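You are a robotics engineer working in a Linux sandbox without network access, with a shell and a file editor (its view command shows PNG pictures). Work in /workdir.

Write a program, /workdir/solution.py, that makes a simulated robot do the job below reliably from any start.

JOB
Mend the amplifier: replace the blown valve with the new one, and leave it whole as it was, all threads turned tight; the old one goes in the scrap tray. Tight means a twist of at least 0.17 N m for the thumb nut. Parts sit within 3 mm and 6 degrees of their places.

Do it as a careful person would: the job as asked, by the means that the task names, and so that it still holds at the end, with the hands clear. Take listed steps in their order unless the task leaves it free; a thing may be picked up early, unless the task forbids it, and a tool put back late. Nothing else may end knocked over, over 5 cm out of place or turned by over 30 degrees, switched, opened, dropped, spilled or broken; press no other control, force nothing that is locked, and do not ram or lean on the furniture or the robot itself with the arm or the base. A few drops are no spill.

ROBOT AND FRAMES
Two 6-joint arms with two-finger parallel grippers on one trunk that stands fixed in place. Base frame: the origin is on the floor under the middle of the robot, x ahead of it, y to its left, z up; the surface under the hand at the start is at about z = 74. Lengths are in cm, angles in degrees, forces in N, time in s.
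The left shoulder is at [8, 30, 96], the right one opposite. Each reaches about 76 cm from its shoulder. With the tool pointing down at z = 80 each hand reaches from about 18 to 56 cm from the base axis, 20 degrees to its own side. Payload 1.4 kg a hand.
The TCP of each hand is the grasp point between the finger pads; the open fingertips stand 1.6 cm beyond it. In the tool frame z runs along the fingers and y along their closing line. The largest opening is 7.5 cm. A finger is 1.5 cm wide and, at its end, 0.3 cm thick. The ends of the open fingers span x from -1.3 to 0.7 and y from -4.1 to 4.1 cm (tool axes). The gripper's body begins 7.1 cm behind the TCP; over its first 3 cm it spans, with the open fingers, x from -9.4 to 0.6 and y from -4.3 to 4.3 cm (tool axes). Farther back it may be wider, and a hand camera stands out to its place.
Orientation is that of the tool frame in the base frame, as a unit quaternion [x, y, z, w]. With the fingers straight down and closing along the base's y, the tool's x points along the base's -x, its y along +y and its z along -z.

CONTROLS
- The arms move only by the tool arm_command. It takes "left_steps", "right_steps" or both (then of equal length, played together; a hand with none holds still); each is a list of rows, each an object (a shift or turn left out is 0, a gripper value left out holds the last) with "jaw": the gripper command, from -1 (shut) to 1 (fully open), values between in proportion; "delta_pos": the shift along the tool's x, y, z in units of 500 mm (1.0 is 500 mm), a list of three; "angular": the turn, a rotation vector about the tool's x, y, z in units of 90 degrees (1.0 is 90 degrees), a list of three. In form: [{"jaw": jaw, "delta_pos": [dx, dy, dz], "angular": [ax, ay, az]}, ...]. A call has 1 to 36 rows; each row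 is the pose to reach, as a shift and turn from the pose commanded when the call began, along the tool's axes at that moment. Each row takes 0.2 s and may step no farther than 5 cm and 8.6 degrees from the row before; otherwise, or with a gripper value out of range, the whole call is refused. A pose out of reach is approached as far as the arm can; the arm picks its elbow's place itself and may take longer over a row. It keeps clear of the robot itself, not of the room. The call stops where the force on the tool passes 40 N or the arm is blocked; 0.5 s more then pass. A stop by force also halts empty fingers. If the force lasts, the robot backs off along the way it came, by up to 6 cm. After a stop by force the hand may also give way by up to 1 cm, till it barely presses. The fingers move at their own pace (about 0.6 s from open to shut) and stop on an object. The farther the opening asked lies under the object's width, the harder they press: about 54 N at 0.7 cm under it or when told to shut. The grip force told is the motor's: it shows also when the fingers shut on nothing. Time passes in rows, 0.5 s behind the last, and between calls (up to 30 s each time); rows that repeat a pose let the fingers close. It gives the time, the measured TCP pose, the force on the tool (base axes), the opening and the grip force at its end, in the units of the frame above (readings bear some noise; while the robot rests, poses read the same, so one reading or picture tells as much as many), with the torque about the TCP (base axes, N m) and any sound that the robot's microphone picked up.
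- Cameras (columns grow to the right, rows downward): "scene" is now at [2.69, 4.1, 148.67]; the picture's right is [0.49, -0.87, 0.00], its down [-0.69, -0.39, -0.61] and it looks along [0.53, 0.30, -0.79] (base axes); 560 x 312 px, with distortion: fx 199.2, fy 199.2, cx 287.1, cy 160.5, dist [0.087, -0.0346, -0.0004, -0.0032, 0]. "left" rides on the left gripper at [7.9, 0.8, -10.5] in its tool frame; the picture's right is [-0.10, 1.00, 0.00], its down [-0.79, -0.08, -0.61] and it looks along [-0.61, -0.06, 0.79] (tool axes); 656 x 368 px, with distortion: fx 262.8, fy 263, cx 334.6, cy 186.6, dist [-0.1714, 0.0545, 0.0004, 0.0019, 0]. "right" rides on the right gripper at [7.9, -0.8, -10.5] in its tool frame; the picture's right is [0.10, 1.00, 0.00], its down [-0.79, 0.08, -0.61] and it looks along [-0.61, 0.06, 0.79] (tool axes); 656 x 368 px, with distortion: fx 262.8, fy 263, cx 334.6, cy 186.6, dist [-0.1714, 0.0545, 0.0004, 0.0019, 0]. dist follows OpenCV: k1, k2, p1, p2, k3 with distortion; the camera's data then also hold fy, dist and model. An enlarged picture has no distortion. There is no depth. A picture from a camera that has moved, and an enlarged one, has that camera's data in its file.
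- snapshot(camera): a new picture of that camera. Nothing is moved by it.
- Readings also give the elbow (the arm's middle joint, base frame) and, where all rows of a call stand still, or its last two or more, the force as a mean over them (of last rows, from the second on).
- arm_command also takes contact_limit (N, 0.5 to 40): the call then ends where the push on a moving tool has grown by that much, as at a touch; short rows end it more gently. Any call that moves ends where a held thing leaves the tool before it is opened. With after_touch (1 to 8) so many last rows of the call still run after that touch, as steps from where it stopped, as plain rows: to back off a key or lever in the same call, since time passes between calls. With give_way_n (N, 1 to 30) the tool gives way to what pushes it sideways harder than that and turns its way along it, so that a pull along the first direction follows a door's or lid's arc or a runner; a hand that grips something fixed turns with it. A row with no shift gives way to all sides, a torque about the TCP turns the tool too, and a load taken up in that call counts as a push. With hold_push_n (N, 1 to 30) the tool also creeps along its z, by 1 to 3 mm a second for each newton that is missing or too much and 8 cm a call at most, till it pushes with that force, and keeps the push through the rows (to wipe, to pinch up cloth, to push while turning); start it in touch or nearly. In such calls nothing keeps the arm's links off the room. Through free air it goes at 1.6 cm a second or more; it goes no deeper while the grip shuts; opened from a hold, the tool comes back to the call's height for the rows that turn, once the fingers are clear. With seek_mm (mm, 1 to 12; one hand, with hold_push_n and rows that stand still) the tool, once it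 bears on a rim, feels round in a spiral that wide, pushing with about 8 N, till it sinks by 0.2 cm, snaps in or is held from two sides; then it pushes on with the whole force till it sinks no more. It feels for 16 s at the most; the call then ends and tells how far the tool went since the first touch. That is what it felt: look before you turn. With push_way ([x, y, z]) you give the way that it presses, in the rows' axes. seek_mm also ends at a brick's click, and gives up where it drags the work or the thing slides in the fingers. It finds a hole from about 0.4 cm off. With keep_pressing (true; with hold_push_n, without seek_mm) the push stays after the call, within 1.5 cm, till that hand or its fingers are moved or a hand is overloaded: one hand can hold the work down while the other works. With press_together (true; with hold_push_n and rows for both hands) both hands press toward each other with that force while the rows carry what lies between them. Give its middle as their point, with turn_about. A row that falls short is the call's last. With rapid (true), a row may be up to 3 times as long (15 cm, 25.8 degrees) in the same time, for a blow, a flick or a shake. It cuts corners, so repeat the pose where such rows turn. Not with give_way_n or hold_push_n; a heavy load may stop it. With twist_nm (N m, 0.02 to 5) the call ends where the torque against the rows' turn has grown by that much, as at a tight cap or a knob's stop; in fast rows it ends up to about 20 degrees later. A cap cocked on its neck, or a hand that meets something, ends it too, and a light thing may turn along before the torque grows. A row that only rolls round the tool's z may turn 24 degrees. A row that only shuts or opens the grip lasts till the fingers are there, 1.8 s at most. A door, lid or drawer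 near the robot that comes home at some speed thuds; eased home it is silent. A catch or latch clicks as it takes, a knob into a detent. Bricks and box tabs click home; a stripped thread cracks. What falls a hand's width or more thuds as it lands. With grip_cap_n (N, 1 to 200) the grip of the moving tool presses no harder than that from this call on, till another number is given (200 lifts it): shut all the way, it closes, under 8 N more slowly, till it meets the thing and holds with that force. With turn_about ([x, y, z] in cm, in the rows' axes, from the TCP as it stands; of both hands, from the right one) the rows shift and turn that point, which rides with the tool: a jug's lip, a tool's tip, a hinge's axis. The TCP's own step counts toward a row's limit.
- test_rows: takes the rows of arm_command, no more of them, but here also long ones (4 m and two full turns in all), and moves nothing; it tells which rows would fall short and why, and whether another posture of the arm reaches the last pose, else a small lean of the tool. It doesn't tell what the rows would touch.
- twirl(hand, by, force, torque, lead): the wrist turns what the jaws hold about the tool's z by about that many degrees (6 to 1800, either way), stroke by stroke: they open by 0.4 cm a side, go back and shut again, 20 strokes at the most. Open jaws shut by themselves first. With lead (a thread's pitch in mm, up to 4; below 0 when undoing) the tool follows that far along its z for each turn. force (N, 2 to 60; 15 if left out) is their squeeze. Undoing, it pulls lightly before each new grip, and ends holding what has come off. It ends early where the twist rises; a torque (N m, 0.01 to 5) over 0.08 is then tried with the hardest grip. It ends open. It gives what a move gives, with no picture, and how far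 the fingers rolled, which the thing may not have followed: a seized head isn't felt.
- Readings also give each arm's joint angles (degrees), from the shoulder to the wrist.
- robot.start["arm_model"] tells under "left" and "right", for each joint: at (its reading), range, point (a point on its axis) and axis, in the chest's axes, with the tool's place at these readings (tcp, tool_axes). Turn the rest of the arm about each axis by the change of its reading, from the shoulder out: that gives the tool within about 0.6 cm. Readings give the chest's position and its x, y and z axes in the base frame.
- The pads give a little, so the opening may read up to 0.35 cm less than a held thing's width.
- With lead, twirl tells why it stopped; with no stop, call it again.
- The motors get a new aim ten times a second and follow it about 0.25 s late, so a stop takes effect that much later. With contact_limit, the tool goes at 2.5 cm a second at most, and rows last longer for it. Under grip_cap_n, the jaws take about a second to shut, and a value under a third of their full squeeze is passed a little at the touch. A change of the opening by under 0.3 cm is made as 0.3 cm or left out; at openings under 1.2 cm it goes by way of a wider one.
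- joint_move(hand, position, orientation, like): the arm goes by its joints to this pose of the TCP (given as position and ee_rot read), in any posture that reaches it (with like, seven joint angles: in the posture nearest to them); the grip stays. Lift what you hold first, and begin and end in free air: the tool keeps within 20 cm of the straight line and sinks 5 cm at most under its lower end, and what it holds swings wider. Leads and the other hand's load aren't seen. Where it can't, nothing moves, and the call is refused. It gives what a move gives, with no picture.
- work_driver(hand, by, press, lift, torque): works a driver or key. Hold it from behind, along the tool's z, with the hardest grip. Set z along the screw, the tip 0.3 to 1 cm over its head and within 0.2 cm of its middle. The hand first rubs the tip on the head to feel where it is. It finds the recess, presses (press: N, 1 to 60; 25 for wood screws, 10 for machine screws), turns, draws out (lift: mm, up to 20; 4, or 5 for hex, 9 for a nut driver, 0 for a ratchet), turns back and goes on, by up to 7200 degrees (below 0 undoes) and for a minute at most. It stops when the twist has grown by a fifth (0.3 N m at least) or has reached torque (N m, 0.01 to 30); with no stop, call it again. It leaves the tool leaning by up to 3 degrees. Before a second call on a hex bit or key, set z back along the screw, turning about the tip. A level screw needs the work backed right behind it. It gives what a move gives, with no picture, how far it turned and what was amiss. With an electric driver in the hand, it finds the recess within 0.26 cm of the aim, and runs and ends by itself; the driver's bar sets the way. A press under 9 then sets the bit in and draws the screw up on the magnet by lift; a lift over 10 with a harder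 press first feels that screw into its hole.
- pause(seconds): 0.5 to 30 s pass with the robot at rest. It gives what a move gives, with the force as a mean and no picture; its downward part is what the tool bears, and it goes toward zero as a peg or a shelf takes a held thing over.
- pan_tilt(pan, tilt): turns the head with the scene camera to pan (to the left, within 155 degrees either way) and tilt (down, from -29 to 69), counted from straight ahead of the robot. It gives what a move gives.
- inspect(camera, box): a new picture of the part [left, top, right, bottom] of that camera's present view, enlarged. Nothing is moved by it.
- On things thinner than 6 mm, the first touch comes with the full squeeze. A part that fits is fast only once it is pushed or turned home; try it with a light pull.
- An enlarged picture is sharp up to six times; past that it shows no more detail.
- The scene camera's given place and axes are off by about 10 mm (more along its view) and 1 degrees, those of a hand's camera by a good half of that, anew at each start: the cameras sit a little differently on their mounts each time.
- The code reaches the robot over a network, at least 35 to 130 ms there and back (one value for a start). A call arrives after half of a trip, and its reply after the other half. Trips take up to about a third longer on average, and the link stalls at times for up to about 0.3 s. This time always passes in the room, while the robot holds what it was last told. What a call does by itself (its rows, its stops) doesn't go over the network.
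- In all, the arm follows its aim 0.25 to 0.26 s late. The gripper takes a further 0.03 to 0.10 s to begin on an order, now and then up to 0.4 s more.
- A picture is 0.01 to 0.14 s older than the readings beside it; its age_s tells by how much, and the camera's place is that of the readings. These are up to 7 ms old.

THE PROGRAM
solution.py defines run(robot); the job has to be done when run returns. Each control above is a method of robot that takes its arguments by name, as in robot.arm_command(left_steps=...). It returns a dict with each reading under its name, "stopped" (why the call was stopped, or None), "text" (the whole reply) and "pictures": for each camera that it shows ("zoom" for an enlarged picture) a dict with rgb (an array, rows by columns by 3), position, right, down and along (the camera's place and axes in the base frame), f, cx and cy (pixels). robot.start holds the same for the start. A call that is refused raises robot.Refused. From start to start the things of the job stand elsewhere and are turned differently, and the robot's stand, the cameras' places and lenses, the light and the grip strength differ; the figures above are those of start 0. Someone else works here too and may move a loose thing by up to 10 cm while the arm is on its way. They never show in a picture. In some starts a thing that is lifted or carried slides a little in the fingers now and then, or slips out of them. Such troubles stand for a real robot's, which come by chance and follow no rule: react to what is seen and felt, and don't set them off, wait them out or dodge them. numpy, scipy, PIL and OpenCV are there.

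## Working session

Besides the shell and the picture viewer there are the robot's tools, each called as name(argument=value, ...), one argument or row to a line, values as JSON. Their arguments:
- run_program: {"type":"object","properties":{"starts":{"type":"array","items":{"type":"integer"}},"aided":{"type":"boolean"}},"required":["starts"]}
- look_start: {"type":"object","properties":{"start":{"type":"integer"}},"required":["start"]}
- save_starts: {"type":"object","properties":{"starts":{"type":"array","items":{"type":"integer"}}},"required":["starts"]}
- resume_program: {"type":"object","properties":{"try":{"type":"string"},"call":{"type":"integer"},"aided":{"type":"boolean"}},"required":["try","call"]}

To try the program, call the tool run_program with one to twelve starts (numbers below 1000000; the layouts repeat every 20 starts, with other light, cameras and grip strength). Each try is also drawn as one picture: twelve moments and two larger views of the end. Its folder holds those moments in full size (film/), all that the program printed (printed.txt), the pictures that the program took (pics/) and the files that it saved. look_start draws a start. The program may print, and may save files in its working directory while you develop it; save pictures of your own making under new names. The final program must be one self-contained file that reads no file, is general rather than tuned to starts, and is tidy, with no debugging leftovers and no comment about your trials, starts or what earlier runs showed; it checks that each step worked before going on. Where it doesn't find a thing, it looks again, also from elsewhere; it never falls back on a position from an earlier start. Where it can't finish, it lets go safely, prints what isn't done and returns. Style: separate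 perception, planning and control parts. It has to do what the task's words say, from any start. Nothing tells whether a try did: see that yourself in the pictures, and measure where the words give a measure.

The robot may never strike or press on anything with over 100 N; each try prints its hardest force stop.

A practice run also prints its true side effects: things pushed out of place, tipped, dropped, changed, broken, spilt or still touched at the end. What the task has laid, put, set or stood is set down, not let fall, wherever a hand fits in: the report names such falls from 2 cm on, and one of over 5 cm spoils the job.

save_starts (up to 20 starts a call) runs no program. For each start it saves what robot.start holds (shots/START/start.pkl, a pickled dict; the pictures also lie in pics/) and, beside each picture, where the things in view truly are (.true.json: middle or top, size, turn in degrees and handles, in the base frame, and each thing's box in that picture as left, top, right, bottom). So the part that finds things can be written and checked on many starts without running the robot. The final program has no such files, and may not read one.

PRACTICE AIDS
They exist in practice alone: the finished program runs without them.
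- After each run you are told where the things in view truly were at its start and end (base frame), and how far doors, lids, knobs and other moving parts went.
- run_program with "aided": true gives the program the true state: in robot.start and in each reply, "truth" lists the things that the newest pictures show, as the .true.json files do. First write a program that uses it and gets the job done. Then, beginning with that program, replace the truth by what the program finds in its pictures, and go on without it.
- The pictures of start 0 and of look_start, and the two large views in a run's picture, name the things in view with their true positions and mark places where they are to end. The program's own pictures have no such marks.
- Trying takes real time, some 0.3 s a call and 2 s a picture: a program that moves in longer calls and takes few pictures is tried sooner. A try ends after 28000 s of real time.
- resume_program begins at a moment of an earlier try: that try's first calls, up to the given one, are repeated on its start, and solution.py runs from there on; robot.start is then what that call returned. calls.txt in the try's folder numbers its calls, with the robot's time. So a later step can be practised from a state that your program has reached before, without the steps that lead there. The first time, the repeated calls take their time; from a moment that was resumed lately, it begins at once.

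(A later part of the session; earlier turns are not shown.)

```bash
cd /workdir/dev; cat p2_fit.py
```

```text
# =============================================================================
# Perception: solids, pictures, and fitting the first to the second
# =============================================================================

COLOURS = {
    "black": (34, 32, 30), "slate": (55, 54, 54), "cream": (160, 148, 116),
    "brass": (135, 97, 27), "brown": (76, 48, 34), "red": (70, 16, 11),
    "steel": (132, 126, 117), "china": (175, 168, 155), "wood": (169, 130, 81),
    "blue": (46, 74, 120), "glass": (76, 71, 64), "table": (130, 128, 125),
    "knurl": (42, 28, 9), "groove": (58, 50, 42),
}


def warmth(rgb):
    """Red against blue, from -1 to 1."""
    return (rgb[..., 0] - rgb[..., 2]) / (rgb[..., 0] + rgb[..., 2] + 12)


class Hull:
    """A convex solid. `weight` is the trust in its edges; at 0 it only hides things."""

    def __init__(self, corners, colour, weight=1.0, bevel=0.0, creases=True):
        self.colour, self.weight, self.bevel, self.creases = colour, weight, bevel, creases
        self.corners = np.array(corners, float)
        hull = ConvexHull(self.corners)
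        planes, self.edges = list(hull.equations), []
        for face, neighbours in enumerate(hull.neighbors):
            for other in neighbours[neighbours > face]:
                n1, n2 = hull.equations[face, :3], hull.equations[other, :3]
                if n1 @ n2 < 0.999999:
                    ends = np.intersect1d(hull.simplices[face], hull.simplices[other])
                    self.edges.append((*self.corners[ends], n1, n2))
                    core = self.corners[ends[0]] - bevel * (n1 + n2)
                    for normal in unit([n1 + n2, 5 * n1 + 2 * n2, 2 * n1 + 5 * n2]) if bevel else ():
                        planes.append(np.r_[normal, -normal @ core - bevel])
        self.planes = np.unique(np.round(planes, 7), axis=0)
        self.faces = np.unique(np.round(hull.equations, 7), axis=0)

    def outline(self, eye, step):
        """Points and tangents on the edges that face the eye, and which are creases."""
        found = []
        for a, b, n1, n2 in self.edges:
            facing = int(n1 @ (eye - a) > 0) + int(n2 @ (eye - a) > 0)
            length = np.linalg.norm(b - a)
            if facing == 0 or (facing == 2 and not self.creases) or length < 0.5 * step:
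                continue
            count = max(1, int(length / step))
            tangent = (b - a) / length
            places = self.bevel + (length - 2 * self.bevel) * (np.arange(count) + 0.5) / count
            points = a + np.outer(places, tangent)
            if self.bevel:
                out = n1 + n2 if facing == 2 else np.cross(tangent, eye - a)
                points = points + self.bevel * (unit(out * (out @ (n1 + n2))) - n1 - n2)
            found.append((points, np.tile(tangent, (count, 1)), np.full(count, facing == 2)))
        return found

    def hit(self, eye, rays):
        """Distance along each ray to the solid, or infinity."""
        height = self.planes[:, :3] @ eye + self.planes[:, 3]
        slope = rays @ self.planes[:, :3].T
        distance = -height / np.where(np.abs(slope) < 1e-9, 1e-9, slope)
        enter = np.where(slope < 0, distance, -np.inf).max(1)
        leave = np.where(slope >= 0, distance, np.inf).min(1)
        return np.where((enter < leave) & (enter > 0), enter, np.inf)

    def distance(self, points):
        return (points @ self.faces[:, :3].T + self.faces[:, 3]).max(-1)


class Cylinder:
    """A round solid along z."""

    def __init__(self, x, y, radius, z0, z1, colour, weight=1.0):
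        self.centre, self.radius, self.z0, self.z1 = np.array([x, y], float), radius, z0, z1
        self.colour, self.weight = colour, weight
        self.corners = np.array([[x + radius * np.cos(a), y + radius * np.sin(a), z]
                                 for a in np.arange(12) * np.pi / 6 for z in (z0, z1)])

    def outline(self, eye, step):
        found = []
        away = eye[:2] - self.centre
        count = max(10, int(2 * np.pi * self.radius / step))
        angles = np.arange(count) * 2 * np.pi / count
        out = np.column_stack([np.cos(angles), np.sin(angles)])
        near = out @ away > self.radius
        for z, face_seen in ((self.z0, eye[2] < self.z0), (self.z1, eye[2] > self.z1)):
            keep = near | face_seen
            if self.z1 - self.z0 < 0.02 and not face_seen:
                continue
            points = np.column_stack([self.centre + self.radius * out, np.full(count, z)])
            tangents = np.column_stack([-out[:, 1], out[:, 0], np.zeros(count)])
            crease = near & face_seen & (self.z1 - self.z0 >= 0.02)
            found.append((points[keep], tangents[keep], crease[keep]))
        count = int((self.z1 - self.z0) / step + 0.5)
        if count and np.linalg.norm(away) > self.radius:
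            heights = self.z0 + (self.z1 - self.z0) * (np.arange(count) + 0.5) / count
            for side in (-1, 1):
                a = np.arctan2(away[1], away[0]) + side * np.arccos(self.radius / np.linalg.norm(away))
                foot = self.centre + self.radius * np.array([np.cos(a), np.sin(a)])
                found.append((np.column_stack([np.tile(foot, (count, 1)), heights]),
                              np.tile(UP, (count, 1)), np.zeros(count, bool)))
        return found

    def hit(self, eye, rays):
        away = eye[:2] - self.centre
        a = np.maximum((rays[:, :2] ** 2).sum(1), 1e-12)
        b = rays[:, :2] @ away
        square = b * b - a * (away @ away - self.radius ** 2)
        root = np.sqrt(np.maximum(square, 0))
        rise = np.where(np.abs(rays[:, 2]) < 1e-9, 1e-9, rays[:, 2])
        t0, t1 = (self.z0 - eye[2]) / rise, (self.z1 - eye[2]) / rise
        enter = np.maximum((-b - root) / a, np.minimum(t0, t1))
        leave = np.minimum((-b + root) / a, np.maximum(t0, t1))
        return np.where((square > 0) & (enter < leave) & (enter > 0), enter, np.inf)

    def distance(self, points):
        aside = np.linalg.norm(points[..., :2] - self.centre, axis=-1) - self.radius
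        return np.maximum(aside, np.maximum(self.z0 - points[..., 2], points[..., 2] - self.z1))


class Balls:
    """Balls that together cover something. They hide things but have no edges."""

    colour, weight = "black", 0

    def __init__(self, centres, radii):
        self.corners, self.radii = centres, radii

    def hit(self, eye, rays):
        along = unit(rays) @ (self.corners - eye).T
        through = (((self.corners - eye) ** 2).sum(1) - along ** 2 < self.radii ** 2) & (along > 0)
        return np.where(through, along - self.radii, np.inf).min(1) / np.linalg.norm(rays, axis=1)

    def distance(self, points):
        return (cdist(points, self.corners) - self.radii).min(1)


def box(xs, ys, zs, colour, weight=1.0, bevel=0.0, creases=True):
    return Hull(list(itertools.product(xs, ys, zs)), colour, weight, bevel, creases)


def disc(x, y, radius, z, colour, weight=1.0):
    """A round mark or the mouth of a hole in a face at height z."""
    return Cylinder(x, y, radius, z - 0.005, z + 0.005, colour, weight)


def corners_of(solids):
    return np.vstack([solid.corners for solid in solids])


def bounding_ball(solids):
    corners = corners_of(solids)
    middle = (corners.min(0) + corners.max(0)) / 2
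    return middle, 1.25 * np.linalg.norm(corners - middle, axis=1).max()


def camera_pose(picture):
    """The camera's pose as the robot reports it: x right, y down, z along."""
    return frame(picture["position"], picture["along"], picture["right"])


class View:
    """A picture without distortion and the pose that its camera is believed to have."""

    def __init__(self, picture, pose=None):
        self.rgb = np.asarray(picture["rgb"], np.float32)
        self.f = float(picture["f"])
        self.centre = np.array([picture["cx"], picture["cy"]], float) - 0.5
        self.size = np.array(self.rgb.shape[1::-1])
        self.reported = camera_pose(picture)
        self.pose = self.reported if pose is None else pose
        self._blurred = {}

    def blurred(self, sigma):
        if sigma not in self._blurred:
            self._blurred[sigma] = cv2.GaussianBlur(self.rgb, (0, 0), sigma)
        return self._blurred[sigma]

    def project(self, points):
        """Pixels and depths of base-frame points."""
        local = apply(inverse(self.pose), points)
        depth = local[..., 2]
        return self.centre + self.f * local[..., :2] / np.maximum(depth, 0.1)[..., None], depth

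    def rays(self, pixels):
        """Base-frame directions through pixels, each of depth 1."""
        flat = (np.asarray(pixels, float) - self.centre) / self.f
        return np.concatenate([flat, np.ones_like(flat[..., :1])], -1) @ self.pose[:3, :3].T

    def on_plane(self, pixels, height):
        """Where the rays through pixels meet a level plane."""
        rays, eye = self.rays(pixels), self.pose[:3, 3]
        return eye + rays * ((height - eye[2]) / np.minimum(rays[..., 2:], -1e-3))

    def contains(self, pixels, margin=0):
        return ((pixels >= margin) & (pixels <= self.size - 1 - margin)).all(-1)

    def colours(self, pixels, sigma=0.7):
        """Colours at a two-dimensional array of pixels."""
        pixels = pixels.astype(np.float32)
        return cv2.remap(self.blurred(sigma), pixels[..., 0], pixels[..., 1], cv2.INTER_LINEAR,
                         borderMode=cv2.BORDER_REPLICATE)

    def cast(self, pixels, bodies):
        """Depth and colour name of what the (pose, solids) pairs show at pixels."""
        rays = self.rays(pixels)
        depth, names = np.full(len(rays), np.inf), np.full(len(rays), "table", dtype=object)
        for pose, solids in bodies:
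            eye, local = apply(inverse(pose), self.pose[:3, 3]), rays @ pose[:3, :3]
            middle, radius = bounding_ball(solids)
            near = np.flatnonzero(np.linalg.norm(np.cross(unit(local), middle - eye), axis=1) < radius)
            for solid in solids if len(near) else ():
                distance = solid.hit(eye, local[near])
                nearer = distance < depth[near]
                depth[near[nearer]], names[near[nearer]] = distance[nearer], solid.colour
        return depth, names


class Edges:
    """The edges that a body should show in a view, and those found near them."""

    PEAKS = 4

    def __init__(self, view, pose, solids, others, spacing):
        self.view = view
        eye = apply(inverse(pose), view.pose[:3, 3])
        points, tangents, weights = [np.zeros((0, 3))], [np.zeros((0, 3))], [np.zeros(0)]
        owners, creases = [], [np.zeros(0, bool)]
        for solid in solids:
            step = spacing * np.linalg.norm(solid.corners.mean(0) - eye) / view.f
            for p, t, crease in solid.outline(eye, step) if solid.weight else ():
                points.append(p)
                tangents.append(t)
                creases.append(crease)
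                weights.append(solid.weight * np.where(crease, 0.4, 1.0))
                owners += [solid] * len(p)
        points, tangents, weights, creases = map(np.concatenate, (points, tangents, weights, creases))
        pixels, depth = view.project(apply(pose, points))
        along = view.project(apply(pose, points + 0.01 * tangents))[0] - pixels
        normals = unit(along[:, ::-1] * [1, -1])
        keep = np.flatnonzero((depth > 2) & view.contains(pixels, 3))
        bodies = [(pose, solids)] + list(others)
        sides = [view.cast(pixels[keep] + s * 1.3 * normals[keep], bodies) for s in (-1, 1)]
        (depth0, names0), (depth1, names1) = sides
        slack = 0.15 + 5 * depth[keep] / view.f
        seen = view.cast(pixels[keep], bodies)[0] > depth[keep] - 0.04 - 0.15 * slack
        own = np.array([owners[i].colour for i in keep], dtype=object)
        seen &= ((names0 == own) | (depth0 > depth[keep] - slack))
        seen &= ((names1 == own) | (depth1 > depth[keep] - slack))
        seen &= (names0 == own) | (names1 == own)
        flush = np.maximum(depth0, depth1) < depth[keep] + slack
        seen &= (names0 != names1) | creases[keep] | ~flush
        keep = keep[seen]
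        before, after = (np.array([COLOURS[n] for n in names[seen]], float).reshape(-1, 3)
                         for names in (names0, names1))
        self.points, self.pixels, self.normals = points[keep], pixels[keep], normals[keep]
        self.owners = [owners[i] for i in keep]
        self.own_side = np.where((names1 == own)[seen], 1, -1)
        self.own_warmth = warmth(np.where(self.own_side[:, None] > 0, after, before))
        self.signed = np.abs(np.log(after / before)).max(1, initial=0) > 0.8
        self.contrast = unit(after - before)
        self.weights = weights[keep] * np.where((after == before).all(1) & ~creases[keep], 0.5, 1.0)
        to_camera = inverse(view.pose) @ pose
        local = apply(to_camera, self.points)
        pull = np.column_stack([self.normals, -(self.normals * local[:, :2]).sum(1) / local[:, 2]])
        pull = view.f * pull / local[:, 2:] @ to_camera[:3, :3]
        self.jacobian = np.hstack([pull, np.cross(self.points, pull)])

    def search(self, reach, step):
        """Find the likeliest colour steps within `reach` pixels across each edge."""
        count = int(np.ceil(reach / step)) + 2
        offsets = np.arange(-count, count + 1) * step
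        lines = self.pixels[:, None] + offsets[None, :, None] * self.normals[:, None]
        along = (self.normals[:, ::-1] * [1, -1])[:, None]
        sigma = round(0.6 * step, 1)
        colours = sum(self.view.colours(lines + k * step * along, sigma) for k in (-2, -1, 0, 1, 2)) / 5
        slope = colours[:, 2:] - colours[:, :-2]
        strength = np.where(self.signed[:, None], np.einsum("nkc,nc->nk", slope, self.contrast),
                            np.linalg.norm(slope, axis=2))
        strength = strength * self.view.contains(lines[:, 1:-1], 1)
        left, middle, right = strength[:, :-2], strength[:, 1:-1], strength[:, 2:]
        relative = np.maximum(middle, 0) / (colours[:, 2:-2].mean(2) + 30)
        quality = np.where((middle > left) & (middle >= right), relative ** 2 / (relative ** 2 + 0.04), 0)
        tint = warmth(np.where(self.own_side[:, None, None] > 0, colours[:, 4:], colours[:, :-4]))
        quality *= 0.25 + 0.75 * np.exp(-0.5 * ((tint - self.own_warmth[:, None] - 0.03) / 0.22) ** 4)
        fine = 0.5 * (left - right) / np.minimum(left - 2 * middle + right, -1e-6)
        best = np.argsort(-quality, axis=1)[:, :self.PEAKS]
        places = offsets[2:-2] + step * np.clip(fine, -0.5, 0.5)
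        self.places = np.take_along_axis(places, best, 1)
        self.quality = np.take_along_axis(quality, best, 1)


class Fit:
    """A body's fitted pose, its base-frame covariance, and how well pictures bear it out."""

    def __init__(self, pose, covariance=None, support=0.0, amount=0.0, score=-np.inf):
        self.pose, self.covariance = pose, covariance
        self.support, self.amount, self.score = support, amount, score


class EdgeMatch:
    """The linearised problem of laying predicted edges on found ones."""

    FLOOR = 0.12
    SHARED = 0.15

    def __init__(self, edges, scales, prior, offset):
        self.jacobian = np.vstack([e.jacobian / s for e, s in zip(edges, scales)])
        self.places = np.vstack([e.places / s for e, s in zip(edges, scales)])
        self.quality = np.vstack([e.quality for e in edges])
        self.weights = np.concatenate([e.weights for e in edges])
        self.prior, self.stiffness, self.offset = prior, np.linalg.inv(prior), offset

    def match(self, twist, sigma):
        miss = self.places - (self.jacobian @ twist)[:, None]
        return self.quality * np.exp(-0.5 * (miss / sigma) ** 2)

    def score(self, twist):
        total = twist + self.offset
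        seen = self.weights @ np.log((self.FLOOR + self.match(twist, 1.0).max(1)) / (self.FLOOR + 0.2))
        return self.SHARED * seen - 0.5 * total @ self.stiffness @ total

    def refine(self, twist, sigmas):
        for sigma in sigmas:
            match = self.match(twist, sigma) ** 1.5
            share = match / (self.FLOOR + match.sum(1, keepdims=True))
            weighted = self.jacobian.T * (self.SHARED * self.weights / min(sigma, 0.6) ** 2)
            self.information = (weighted * share.sum(1)) @ self.jacobian
            twist = np.linalg.solve(self.information + self.stiffness,
                                    weighted @ (share * self.places).sum(1) - self.stiffness @ self.offset)
        return twist

    def result(self, pose, twist):
        amount = self.weights @ (self.match(twist, 1.2).max(1) > 0.15)
        posterior = adjoint(pose) @ np.linalg.inv(self.information + self.stiffness) @ adjoint(pose).T
        return Fit(pose, posterior, amount / self.weights.sum(), amount, self.score(twist))

    def distinct(self, twists, count):
        chosen = []
        for twist in twists:
            if all(np.abs(self.jacobian @ (twist - other)).mean() > 1.2 for other in chosen):
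                chosen.append(twist)
            if len(chosen) == count:
                break
        return chosen

    def candidates(self, count=3000):
        """A few different twists that score well, the best first."""
        random = np.random.default_rng(0)
        draws = random.standard_normal((count, 6)) @ np.linalg.cholesky(self.prior).T - self.offset
        draws[0] = 0
        grid = np.arange(-40, 41)
        near = self.quality[:, :, None] * np.exp(-0.5 * ((self.places[:, :, None] - grid) / 2.0) ** 2)
        table = (np.log(self.FLOOR + near.max(1)) * self.weights[:, None]).astype(np.float32)
        moves = (draws @ self.jacobian.T).astype(np.float32)
        scores = table[np.arange(len(table)), np.clip(np.rint(moves), -40, 40).astype(int) + 40].sum(1)
        guesses = self.distinct(draws[np.argsort(-scores)[:400]], 14)
        refined = [self.refine(guess, (3, 2.5, 2, 2, 1.5, 1.2, 1)) for guess in guesses]
        return self.distinct(sorted(refined, key=self.score, reverse=True), 4)


def fit_body(views, pose, solids, covariance, others=(), spacing=6, enough=0.85):
    """Move a body from `pose`, within a base-frame covariance, onto its edges in the views."""
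    prior = adjoint(inverse(pose)) @ covariance @ adjoint(inverse(pose)).T + 1e-10 * np.eye(6)

    def pose_problem(current, limit):
        edges = [Edges(view, current, solids, others, spacing * (1 if limit < 10 else 1.4)) for view in views]
        edges = [e for e in edges if len(e.points) >= 6]
        if not edges:
            return None, 0
        reaches = [3 * np.sqrt(np.percentile(((e.jacobian @ prior) * e.jacobian).sum(1), 80)) + 3
                   for e in edges]
        reaches = [max(4.0, min(r, limit * r / max(reaches))) for r in reaches]
        scales = [max(1.0, r / 24) for r in reaches]
        for e, reach, scale in zip(edges, reaches, scales):
            e.search(reach, scale)
        return EdgeMatch(edges, scales, prior, to_twist(inverse(pose) @ current)), max(reaches)

    def settle(current, reach):
        for _ in range(7):
            problem, reach = pose_problem(current, reach / 2.2)
            if problem is None:
                return Fit(pose)
            if reach > 4:
                schedules = ((5, 4, 3, 2.5, 2, 1.5, 1.2, 1, 1), (2, 1.5, 1.2, 1, 1), (1, 1, 1))
            else:
                schedules = ((1.5, 1.2, 1, 0.8, 0.8, 0.8),)
            twist = max((problem.refine(np.zeros(6), s) for s in schedules), key=problem.score)
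            current = current @ from_twist(twist)
            if reach <= 4 and np.abs(problem.jacobian @ twist).mean() < 0.3:
                break
        return problem.result(current, twist)

    best = Fit(pose)
    first, first_reach = pose_problem(pose, np.inf)
    for guess in first.candidates() if first else ():
        fit = settle(pose @ from_twist(guess), first_reach)
        if fit.score > best.score:
            best = fit
        if best.support >= enough:
            break
    return best
```

```bash
cd /workdir/dev; cat p3_models.py p2b_search.py
```

```text
# =============================================================================
# Perception: shapes of the parts. The amplifier's frame stands on the table under
# the middle socket, x along the row of valves, y toward the back.
# =============================================================================

TABLE = 74.0
DECK, SOCKET_TOP = 5.4, 6.85
STUD_X, STUD_TOP = 6.8, 17.3
NUT_RADIUS, NUT_HEIGHT = 1.23, 1.3
CAGE_HEIGHT, HANDLE_HEIGHT = 10.6, 2.0
SHIELD_RADIUS, SHIELD_HEIGHT = 2.05, 8.8
BAR_HEIGHT = 0.8

CHASSIS = [
    box((-12, 12), (-4.02, 11.57), (0.56, DECK), "cream", 1, 0.3),
    box((-10.18, -3.02), (6.4, 9.16), (DECK, 11), "slate"),
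    box((3.82, 9.8), (6.4, 9.16), (DECK, 11), "slate"),
    box((-9.45, -3.75), (4.8, 10.6), (6.1, 10.18), "slate", 0.6, 0.5),
    box((4.6, 9.12), (4.8, 10.6), (6.1, 10.18), "slate", 0.6, 0.5),
    Cylinder(0.3, 7.77, 1.37, DECK, 10.6, "steel", 0.5),
    Cylinder(0, 0, 1.63, DECK, SOCKET_TOP, "china", 0.5),
    disc(0, 0, 1.05, SOCKET_TOP, "groove"),
    disc(0, 0, 0.7, SOCKET_TOP + 0.01, "china"),
] + [solid for side in (-1, 1) for solid in (
    Cylinder(side * STUD_X, 0, 0.295, DECK, STUD_TOP - 0.1, "steel"),
    Cylinder(side * 4.2, 0, 1.1, DECK, 6.7, "china", 0.3),
    Cylinder(side * 4.2, 0, 0.9, 6.7, 11.1, "glass", 0))]


def cage_solids():
    x, y, half = 8.23, 2.68, 0.14
    solids = [box((-8.5, 8.5), (-2.8, 2.8), (10.33, CAGE_HEIGHT), "slate"),
              box((-2.39, 2.39), (-0.7, 0.7), (10.3, CAGE_HEIGHT + HANDLE_HEIGHT), "brown", 1, 0.15)]

    def strip(x0, x1, y0, y1, heights, weight):
        solids.append(box((x0 - half, x1 + half), (y0 - half, y1 + half), heights, "black", weight, creases=False))

    for side in (-1, 1):
        for place in np.linspace(-x, x, 8):
            strip(place, place, side * y, side * y, (0.6, 9.6), 0.4)
        for place in (-1.0, 1.0):
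            strip(side * x, side * x, place, place, (0.6, 9.6), 0.4)
        for heights in ((0, 0.6), (9.6, 10.33)):
            strip(-x, x, side * y, side * y, heights, 0.7)
            strip(side * x, side * x, 2 * half - y, y - 2 * half, heights, 0.7)
    return solids


CAGE = cage_solids()
NUT = [Cylinder(0, 0, NUT_RADIUS, 0, NUT_HEIGHT - 0.01, "knurl", 0.3), disc(0, 0, NUT_RADIUS, NUT_HEIGHT, "brass", 2)]
SHIELD = [Cylinder(0, 0, SHIELD_RADIUS, 0, SHIELD_HEIGHT, "red"), disc(0, 0, 1.09, SHIELD_HEIGHT, "groove")]
BAR = [box((-7.59, 7.59), (-0.89, 0.89), (0, BAR_HEIGHT), "brown")] + [
    disc(x, 0, 0.4, BAR_HEIGHT, "groove") for x in (-STUD_X, STUD_X)]


def valve_solids(base_colour):
    return [Cylinder(0, 0, 0.98, 0.15, 1.35, "slate", 0.15),
            Cylinder(0, 0, 1.6, 1.35, 2.83, base_colour, 1.5),
            Cylinder(0, 0, 1.4, 2.83, 6.7, "glass", 0.6),
            Cylinder(0, 0, 1.1, 6.7, 7.8, "glass", 0)]


TRAY_FLOOR = 0.4
TRAY = [box((-6.1, 6.1), (-4.6, 4.6), (0, TRAY_FLOOR), "blue", 0.2)] + [solid for side in (-1, 1) for solid in (
    box((-6.5, 6.5), (side * 4.6, side * 5), (0, 3), "blue"), box((side * 6.1, side * 6.5), (-4.6, 4.6), (0, 3), "blue"))]
STAND = [box((-5.2, 5.2), (-2.5, 2.5), (0, 1.8), "wood", 1, 0.15)] + [disc(x, 0, 1.05, 1.8, "groove") for x in (-2.7, 2.7)]

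CAMERA_MOUNT = {hand: frame((7.92, 0.76 * side, -10.5), (-0.6087, -0.0597 * side, 0.7912), (-0.0975 * side, 0.9952, 0))
                for hand, side in SIDE.items()}


def finger_solids(opening):
    """The gripper in its tool frame. Each section is (front x, back x, z, pad, thickness)."""
    solids = [box((-9.4, 0.7), (-opening / 2 - 3.3, opening / 2 + 3.3), (-10, -4.99), "black", 0)]
    for side in (-1, 1):
        def corners(*points):
            return [(x, side * (opening / 2 - 0.04 + y), z) for x, y, z in points]
        tip = corners((0.72, 0, 1.37), (-0.48, 0, 1.55), (0.72, 0.216, 1.37), (-0.48, 0.216, 1.55))
        knee = corners((0.676, 0.068, -0.97), (-2.75, 0.068, -0.97), (0.676, 0.645, -0.97), (-2.75, 0.3, -0.97))
        root = corners((0.536, 0.433, -5), (-6.42, 0.433, -5), (0.536, 2.463, -5), (-6.42, 0.5, -5))
        solids += [Hull(tip + knee, "black", creases=False), Hull(knee + root, "black", creases=False)]
    return solids


TRUNK = [box((-10, 14), (-38, 38), (70, 92), "black", 0)]


def balls(xs, ys, zs, radius):
    """Rows of x, y, z and radius for a lattice of balls."""
    return np.column_stack(combinations(xs, ys, zs, radius))


def finger_balls(opening):
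    sections = ((1.2, -0.35, 0.33), (0.5, -0.9, 0.4), (-0.3, -1.6, 0.5), (-1.3, -2.5, 0.7),
                (-2.7, -3.6, 0.95), (-4.3, -5.0, 1.25), (-6.0, -7.0, 1.8))
    return np.vstack([balls(np.linspace(back, 0.7 - 0.9 * radius, 3), side * (opening / 2 + radius - 0.2), z, radius)
                      for z, back, radius in sections for side in (-1, 1)])


LINK_BALLS = {
    1: balls(0, 0, (8, 14, 20, 26), 4.5),
    2: balls(-6, 0, (1, 6, 11, 16, 20), 3.8),
    3: np.vstack([balls(0, 0, 0, 4.3), balls(-3, 0, 3, 3.8)]),
    4: np.vstack([balls((-4.5, -7.5), 0, 0.5, 3.8), balls(-6.5, 0, -3, 3.3)]),
    6: np.vstack([balls((-7.8, -4.4, -1), (-3, 0, 3), -8.6, 2.0), balls(-4.4, 0, (-11.5, -14.5, -17.5), 3.4),
                  balls(-8, 0, -11.5, 2.0), balls((0, 2, 4, 6), 0, -11.2, 1.0), balls(8.5, 0, -11.3, 2.2)])}


def arm_balls(hand, joints, opening, load=np.zeros((0, 4))):
    """Centres and radii of balls that cover an arm, and a load given in its tool frame."""
    frames = arm_frames(hand, joints)
    groups = [(6, finger_balls(opening)), *LINK_BALLS.items(), (6, load)]
    return (np.concatenate([apply(frames[link], rows[:, :3]) for link, rows in groups], -2),
            np.concatenate([rows[:, 3] for _, rows in groups]))


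# =============================================================================
# Perception: finding things on the table by their colours
# =============================================================================

def table_grid(centre, half, cell, height=TABLE):
    steps = np.arange(-round(half / cell), round(half / cell) + 1) * cell
    return np.stack(np.broadcast_arrays(centre[0] + steps[:, None], centre[1] + steps, height), -1)


def shade_and_tint(rgb, table_colour):
    """Brightness and hue of colours, measured against the table's."""
    ratio = np.asarray(rgb, float) / table_colour
    mean = ratio.mean(-1, keepdims=True)
    return np.log(mean[..., 0] + 0.1), (ratio - mean) / (mean + 0.15)


def likeness(shade, tint, name):
    own_shade, own_tint = shade_and_tint(COLOURS[name], COLOURS["table"])
    strength = np.linalg.norm(own_tint)
    spread_shade, spread_tint = 0.2 + 0.25 * strength + 0.06 * abs(own_shade), 0.09 + 0.22 * strength
    square = ((shade - own_shade) / spread_shade) ** 2 + ((tint - own_tint) ** 2).sum(-1) / spread_tint ** 2
    return np.exp(-0.5 * square)


def table_colour_in(view, points):
    """The commonest grey that the view shows at these base-frame points."""
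    pixels, depth = view.project(points)
    rgb = view.colours(pixels[None], 1.5)[0][view.contains(pixels) & (depth > 2)]
    rgb = rgb[(np.abs(warmth(rgb)) < 0.3) & (rgb.mean(1) > 45)]
    if len(rgb) < 20:
        return None
    shade, tint = shade_and_tint(rgb[::len(rgb) // 600 + 1], np.median(rgb, axis=0))
    traits = np.column_stack([shade / 0.12, tint / 0.025])
    near = np.linalg.norm(traits[:, None] - traits, axis=2) < 1
    return rgb[::len(rgb) // 600 + 1][near[near.sum(1).argmax()]].mean(0)


def search(view, table_colour, solids, attitudes, centre, radius, others=(), count=3):
    """The likeliest (score, pose) pairs for a body that rests within `radius` of `centre`."""
    corners = apply(attitudes, corners_of(solids))
    extent, height = np.linalg.norm(corners[..., :2], axis=-1).max(), corners[..., 2].max() / 2
    cell = extent / 13
    half = extent + 1.2 * height + 3 * cell
    places = table_grid(centre, radius, cell)
    pattern = view.project(table_grid(centre, half, cell, TABLE + height))[0]
    ground = table_grid(centre, cell * (len(places) // 2 + len(pattern) // 2), cell, TABLE + height)
    pixels, depth = view.project(ground)
    hidden = view.cast(pixels.reshape(-1, 2), others)[0].reshape(depth.shape) < depth + 2 * height
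    known = view.contains(pixels) & (depth > 2) & ~hidden
    blur = round(max(0.5, 0.35 * cell * view.f / max(np.median(depth), 2)), 1)
    shade, tint = shade_and_tint(view.colours(pixels, blur), table_colour)
    bare = likeness(shade, tint, "table")
    evidence = {solid.colour: known * (likeness(shade, tint, solid.colour) - 0.5 * bare)
                for solid in solids if solid.weight}
    evidence["table"] = known * (bare - 0.5)
    scores = []
    for attitude in attitudes:
        names = view.cast(pattern.reshape(-1, 2), [(shift(*centre[:2], TABLE) @ attitude, solids)])[1]
        names = names.reshape(pattern.shape[:2])
        masks = {name: names == name for name in evidence}
        masks["table"] = ndimage.binary_dilation(names != "table", iterations=3) & masks["table"]
        weights = {name: np.sqrt(mask.sum()) for name, mask in masks.items()}
        scores.append(sum(cv2.matchTemplate(evidence[name].astype(np.float32), mask.astype(np.float32), cv2.TM_CCORR)
                          / max(weights[name], 1) for name, mask in masks.items()) / sum(weights.values()))
    scores, found = np.array(scores), []
    for _ in range(count):
        best, row, column = np.unravel_index(scores.argmax(), scores.shape)
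        found.append((scores[best, row, column], shift(places[row, column]) @ attitudes[best]))
        alike = np.einsum("nij,ij->n", attitudes[:, :3, :3], attitudes[best, :3, :3]) > 2
        scores[alike[:, None, None] & (np.linalg.norm(places - places[row, column], axis=-1) < extent / 2)] = -1
    return found


class TableMap:
    """Where the table is bare, and how high unknown things on it can be."""

    CELL, HIGHEST = 0.5, 30

    def __init__(self):
        self.points = table_grid((50, 0), 80, self.CELL)[70:270]
        self.bare = np.zeros(self.points.shape[:2], bool)
        self.tops = np.zeros(self.bare.shape)
        self.bound = np.full(self.bare.shape, float(self.HIGHEST))
        self.distances = np.full((*self.bare.shape, self.HIGHEST + 6), 99.0)

    def lookup(self, values, points, outside):
        """The values of the cells under base-frame points."""
        index = np.rint((points[..., :2] - self.points[0, 0, :2]) / self.CELL).astype(int)
        inside = ((index >= 0) & (index < self.bare.shape)).all(-1)
        index = np.where(inside[..., None], index, 0)
        if values.ndim == 3:
            layer = np.clip(np.rint(points[..., 2] - TABLE), 0, values.shape[2] - 1).astype(int)
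            return np.where(inside, values[index[..., 0], index[..., 1], layer], outside)
        return np.where(inside, values[index[..., 0], index[..., 1]], outside)

    def update(self, view, table_colour, things, hands):
        """Take in a view that shows the (pose, solids) pairs of known things and of the hands."""
        pixels, depth = view.project(self.points)
        seen = view.contains(pixels, 2) & (depth > 2) & (np.linalg.norm(self.points - view.pose[:3, 3], axis=-1) < 130)
        known, own = np.zeros_like(seen), np.zeros_like(seen)
        known[seen] = view.cast(pixels[seen], things)[0] < np.inf
        own[seen] = view.cast(pixels[seen], hands)[0] < np.inf
        blur = round(max(0.7, 0.45 * self.CELL * view.f / np.median(depth[seen])), 1)
        shade, tint = shade_and_tint(view.colours(pixels, blur), table_colour)
        traits = np.dstack([shade, 3 * tint])
        rough = np.linalg.norm(ndimage.morphological_gradient(traits, (3, 3, 1)), axis=-1)
        plain = seen & ~known & ~own & (rough < 0.085) & (np.linalg.norm(tint, axis=-1) < 0.07)
        patches, count = ndimage.label(ndimage.binary_opening(plain, np.ones((3, 3))))
        halo, bare = ndimage.binary_dilation(known, iterations=8), np.zeros_like(seen)
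        for patch in (patches == label for label in np.unique(patches[halo | self.bare]) if label):
            if patch.sum() > 60 and np.linalg.norm(np.median(tint[patch], axis=0)) < 0.03:
                bare |= patch
        bare = ndimage.binary_dilation(bare, np.ones((3, 3)))
        explained = bare | ndimage.binary_dilation(known, iterations=5) | ndimage.binary_dilation(own, iterations=6)
        standing = ndimage.binary_opening(seen & ~explained, np.ones((3, 3)))
        self.bare |= bare
        eye = view.pose[:3, 3]
        for height in np.arange(0, min(self.HIGHEST, 0.7 * (eye[2] - TABLE))):
            behind = eye + (self.points + height * UP - eye) * (eye[2] - TABLE) / (eye[2] - TABLE - height)
            self.bound[self.lookup(bare, behind, False) & (self.bound > height)] = height
            standing &= ~self.lookup(explained, behind, False)
            self.tops[standing & (self.tops <= height)] = height + 1
        extent = np.zeros(self.bare.shape, np.uint8)
        if self.bare.any():
            cv2.fillConvexPoly(extent, cv2.convexHull(np.argwhere(self.bare)[:, ::-1].astype(np.int32)), 1)
        self.heights = np.minimum(self.bound, self.tops) * ndimage.binary_erosion(extent, iterations=4)
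        empty = self.heights[..., None] <= np.arange(self.distances.shape[2])
        if not empty.all():
            self.distances = ndimage.distance_transform_edt(empty, (self.CELL, self.CELL, 1))

    def distance(self, points):
        """How far base-frame points are from unknown things."""
        return self.lookup(self.distances, points, 99.0)
```

```bash
cd /workdir/dev; cat p4_calib.py p5_control.py
```

```text
# =============================================================================
# Perception: what the readings get wrong, learned from pictures of the amplifier
# =============================================================================

class Calibration:
    """A Kalman filter over the arms' and the head camera's errors and the amplifier's place.

    Each arm has fixed joint offsets, joint slack that changes as it moves, and a small
    shift of its base. The hand cameras' mounts are measured against the fingers.
    """

    OFFSET = {"left": slice(0, 6), "right": slice(15, 21)}
    SLACK = {"left": slice(6, 12), "right": slice(21, 27)}
    BASE = {"left": slice(12, 15), "right": slice(27, 30)}
    HEAD, AMPLIFIER, SIZE = slice(30, 36), slice(36, 40), 40
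    SLACK_SIGMA = np.radians([0.12, 0.15, 0.15, 0.25, 0.25, 0.25])

    def __init__(self):
        sigma = np.zeros(self.SIZE)
        for hand in HANDS:
            sigma[self.OFFSET[hand]] = np.radians([1.0, 1.3, 1.3, 2.2, 2.2, 2.2])
            sigma[self.SLACK[hand]] = self.SLACK_SIGMA
            sigma[self.BASE[hand]] = 0.35
        sigma[self.HEAD] = np.r_[0.6, 0.6, 1.2, np.radians([0.7] * 3)]
        self.state, self.covariance = np.zeros(self.SIZE), np.diag(sigma ** 2)
        self.mount = dict(CAMERA_MOUNT)
        self.amplifier = None

    def place_amplifier(self, pose, distance=2.0, angle=4.0):
        self.amplifier = level(pose, TABLE)
        self.covariance[self.AMPLIFIER, :] = self.covariance[:, self.AMPLIFIER] = 0
        self.loosen_amplifier(distance, angle, 0.15)

    def loosen_amplifier(self, distance, angle, height=0.0):
        sigma = np.array([distance, distance, height, np.radians(angle)])
        self.covariance[self.AMPLIFIER, self.AMPLIFIER] += np.diag(sigma ** 2)

    def arm_moved(self, hand, travel):
        """The slack is forgotten as the joints turn by `travel` degrees."""
        slack, kept = self.SLACK[hand], np.exp(-0.1 - np.abs(travel) / 15)
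        self.state[slack] *= kept
        self.covariance[slack, :] *= kept[:, None]
        self.covariance[:, slack] *= kept
        self.covariance[slack, slack] += np.diag((1 - kept ** 2) * self.SLACK_SIGMA ** 2)

    def joint_errors(self, hand):
        return np.degrees(self.state[self.OFFSET[hand]] + self.state[self.SLACK[hand]])

    def true_tool(self, hand, read, joints):
        true = arm_frames(hand, joints + self.joint_errors(hand))[-1]
        return shift(self.state[self.BASE[hand]]) @ true @ inverse(arm_frames(hand, joints)[-1]) @ read

    def joints_for(self, hand, tool):
        """What the joints read when the tool truly stands at this pose."""
        return solve_arm(hand, shift(-self.state[self.BASE[hand]]) @ tool)[0] - self.joint_errors(hand)

    def margin(self, hand, tool):
        """Degrees to the nearest joint limit; a nearly stretched arm counts as near a limit."""
        joints, stretch = solve_arm(hand, shift(-self.state[self.BASE[hand]]) @ tool)
        return np.min([limit_margin(joints), limit_margin(joints - self.joint_errors(hand)), 8 * stretch], axis=0)

    def true_camera(self, camera, reported, joints):
        if camera == "scene":
            return reported @ from_twist(self.state[self.HEAD])
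        return self.true_tool(camera, reported @ inverse(CAMERA_MOUNT[camera]), joints) @ self.mount[camera]

    def camera_jacobian(self, view):
        jacobian = np.zeros((6, self.SIZE))
        if view.camera == "scene":
            jacobian[:, self.HEAD] = adjoint(view.pose)
        else:
            twists = joint_twists(view.camera, view.joints + self.joint_errors(view.camera))
            jacobian[:, self.OFFSET[view.camera]] = jacobian[:, self.SLACK[view.camera]] = twists
            jacobian[:3, self.BASE[view.camera]] = np.eye(3)
        return jacobian

    def amplifier_jacobian(self, view):
        """How the amplifier seems to move, for this view, with each error."""
        jacobian = -self.camera_jacobian(view)
        jacobian[:, self.AMPLIFIER] = adjoint(self.amplifier)[:, [0, 1, 2, 5]]
        return jacobian

    def camera_doubt(self, view):
        jacobian = self.camera_jacobian(view)
        return jacobian @ self.covariance @ jacobian.T + spread(view.pose, 0.02, 0.1)

    def amplifier_doubt(self, view):
        jacobian = self.amplifier_jacobian(view)
        return jacobian @ self.covariance @ jacobian.T + spread(view.pose, 0.02, 0.1)

    def surprise(self, view, fit):
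        """The amplifier's seen displacement, its noise, and their ratio."""
        seen = adjoint(self.amplifier) @ to_twist(inverse(self.amplifier) @ fit.pose)
        noise = fit.covariance + spread(fit.pose @ shift(0, 0, 10), 0.015, 0.1)
        return seen, noise, np.sqrt(seen @ np.linalg.solve(self.amplifier_doubt(view) + noise, seen))

    def learn(self, view, fit):
        seen, noise, _ = self.surprise(view, fit)
        jacobian = self.amplifier_jacobian(view)
        gain = self.covariance @ jacobian.T @ np.linalg.inv(jacobian @ self.covariance @ jacobian.T + noise)
        self.state += gain @ seen
        keep = np.eye(self.SIZE) - gain @ jacobian
        self.covariance = keep @ self.covariance @ keep.T + gain @ noise @ gain.T
        *moved, turned = self.state[self.AMPLIFIER]
        self.amplifier = self.amplifier @ shift(moved) @ turn_z(np.degrees(turned))
        self.state[self.AMPLIFIER] = 0


# =============================================================================
# Control: the robot's calls, and moves to true poses
# =============================================================================

class Trouble(Exception):
    """A step did not work."""


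class Rig:
    """The robot, its latest readings and its cameras."""

    def __init__(self, robot):
        self.robot, self.readings = robot, dict(robot.start)
        self.lenses = dict(robot.start["pictures"])
        self.calibration = Calibration()
        self.arms = {hand: Arm(self, hand) for hand in HANDS}

    def call(self, name, **arguments):
        before = {hand: arm.joints for hand, arm in self.arms.items()}
        try:
            reply = getattr(self.robot, name)(**arguments)
        except self.robot.Refused as refusal:
            raise Trouble(f"the robot refused {name}: {refusal}") from refusal
        self.readings.update(reply)
        for hand, arm in self.arms.items():
            if np.abs(arm.joints - before[hand]).max() > 0.15:
                self.calibration.arm_moved(hand, arm.joints - before[hand])
        return reply

    def place_view(self, view):
        view.pose = self.calibration.true_camera(view.camera, view.reported, view.joints)
        return view

    def camera(self, camera):
        if camera == "scene":
            return self.calibration.true_camera(camera, camera_pose(self.lenses[camera]), None)
        return self.arms[camera].pose @ self.calibration.mount[camera]

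    def picture(self, camera, points=None, margin=8):
        """A view of the whole field, or enlarged to some base-frame points."""
        lens = self.lenses[camera]
        size = np.array(lens["rgb"].shape[1::-1], float)
        low, high = np.zeros(2), size
        if points is not None:
            local = apply(inverse(self.camera(camera)), points)
            flat = np.clip(local[:, :2] / np.maximum(local[:, 2:], 1), -1.5, 1.5)
            k1, k2 = lens.get("dist", (0, 0))[:2]
            square = (flat ** 2).sum(1, keepdims=True)
            pixels = lens["f"] * flat * (1 + k1 * square + k2 * square ** 2) + [lens["cx"], lens["cy"]]
            low, high = np.clip(pixels.min(0) - margin, 0, size), np.clip(pixels.max(0) + margin, 0, size)
            half = size * np.clip(((high - low) / size).max(), 1 / 6, 1) / 2
            middle = np.clip((low + high) / 2, half, size - half)
            low, high = middle - half, middle + half
        picture = self.call("inspect", camera=camera, box=[int(v) for v in np.rint(np.r_[low, high])])["pictures"]["zoom"]
        view = View(picture)
        view.camera, view.joints = camera, self.arms[camera].joints if camera in HANDS else None
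        return self.place_view(view)

    def face(self, point):
        """Turn the head toward a point."""
        ahead = np.asarray(point) - self.camera("scene")[:3, 3]
        tilt = np.degrees(np.arctan2(-ahead[2], np.hypot(*ahead[:2])))
        self.call("pan_tilt", pan=float(bearing(point)), tilt=float(np.clip(tilt, 20, 68)))
        self.lenses["scene"] = self.call("snapshot", camera="scene")["pictures"]["scene"]


class Arm:
    """One arm. Poses given to it are true ones; `aim` is what its motors were last told."""

    OPEN = 7.5
    FRICTION = np.array([0.12, 0.25, 0.25, 0.2, 0.2, 0.15])

    def __init__(self, rig, hand):
        self.rig, self.hand = rig, hand
        self.aim = self.read
        self.droop = np.zeros(6)

    def reading(self, name):
        return np.array(self.rig.readings[f"{self.hand}_{name}"], float)

    @property
    def read(self):
        return shift(self.reading("position")) @ turn(Rotation.from_quat(self.reading("ee_rot")).as_rotvec())

    @property
    def joints(self):
        q, side = self.reading("joint angles"), SIDE[self.hand]
        return np.array([-side * q[0], q[1], q[3], q[4], side * (q[5] - 90), -side * q[6]])

    @property
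    def pose(self):
        return self.rig.calibration.true_tool(self.hand, self.read, self.joints)

    @property
    def opening(self):
        return float(self.reading("width"))

    @property
    def force(self):
        return self.reading("contact_force")

    def aim_for(self, pose):
        return self.aim_at(self.rig.calibration.joints_for(self.hand, pose) + self.droop)

    def aim_at(self, joints):
        return arm_frames(self.hand, np.clip(joints, JOINT_RANGE[:, 0] + 0.5, JOINT_RANGE[:, 1] - 0.5))[-1]

    def play(self, aims, opening=None, **options):
        """Send motor poses as rows, with one opening or one for each. Returns why it was stopped."""
        openings = opening if isinstance(opening, list) else [opening] * len(aims)
        for first in range(0, len(aims), 36):
            rows = []
            for aim, width in zip(aims[first:first + 36], openings[first:]):
                twist = to_twist(inverse(self.aim) @ aim)
                rows.append({"delta_pos": (twist[:3] / 50).tolist(), "angular": (twist[3:] * 2 / np.pi).tolist()})
                if width is not None:
                    rows[-1]["jaw"] = float(np.clip(2 * width / self.OPEN - 1, -1, 1))
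            reply = self.rig.call("arm_command", **{self.hand + "_steps": rows}, **options)
            stopped = reply["stopped"]
            rebased = stopped or "out of reach" in reply["text"] or "hold_push_n" in options or "give_way_n" in options
            self.aim = self.read if rebased else aim
            if stopped:
                return stopped
        return None

    def follow(self, poses, step=3.5, opening=None, rest=0, **options):
        """Go through true poses on straight lines, at most `step` cm a row."""
        aims, last = [], self.aim
        for pose in poses:
            goal = self.aim_for(pose)
            twist = to_twist(inverse(last) @ goal)
            distance, angle = gap(last, goal)
            count = max(1, int(np.ceil(max(distance / step, angle / 8.2))))
            aims += [last @ from_twist(twist * (i + 1) / count) for i in range(count)]
            last = goal
        return self.play(aims + aims[-1:] * rest, opening, **options)

    def move(self, pose, **options):
        return self.follow([pose], **options)

    def settle(self, pose, point=(0, 0, 0), distance=0.07, angle=0.5, tries=5):
        """Nudge the joints against their friction till a point of the tool is where `pose` has it."""
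        for _ in range(tries):
            now = self.pose
            if np.linalg.norm(apply(now, point) - apply(pose, point)) < distance and gap(now, pose)[1] < angle:
                return True
            calibration = self.rig.calibration
            missing = calibration.joints_for(self.hand, pose) - calibration.joints_for(self.hand, now)
            told = solve_arm(self.hand, self.aim)[0] + 0.9 * missing
            self.droop = np.clip(told - calibration.joints_for(self.hand, pose), -1.5, 1.5)
            self.play([self.aim_at(told)])
        return False

    def grip(self, opening, rows=1, **options):
        self.play([self.aim] * rows, opening, **options)
        return self.opening
```

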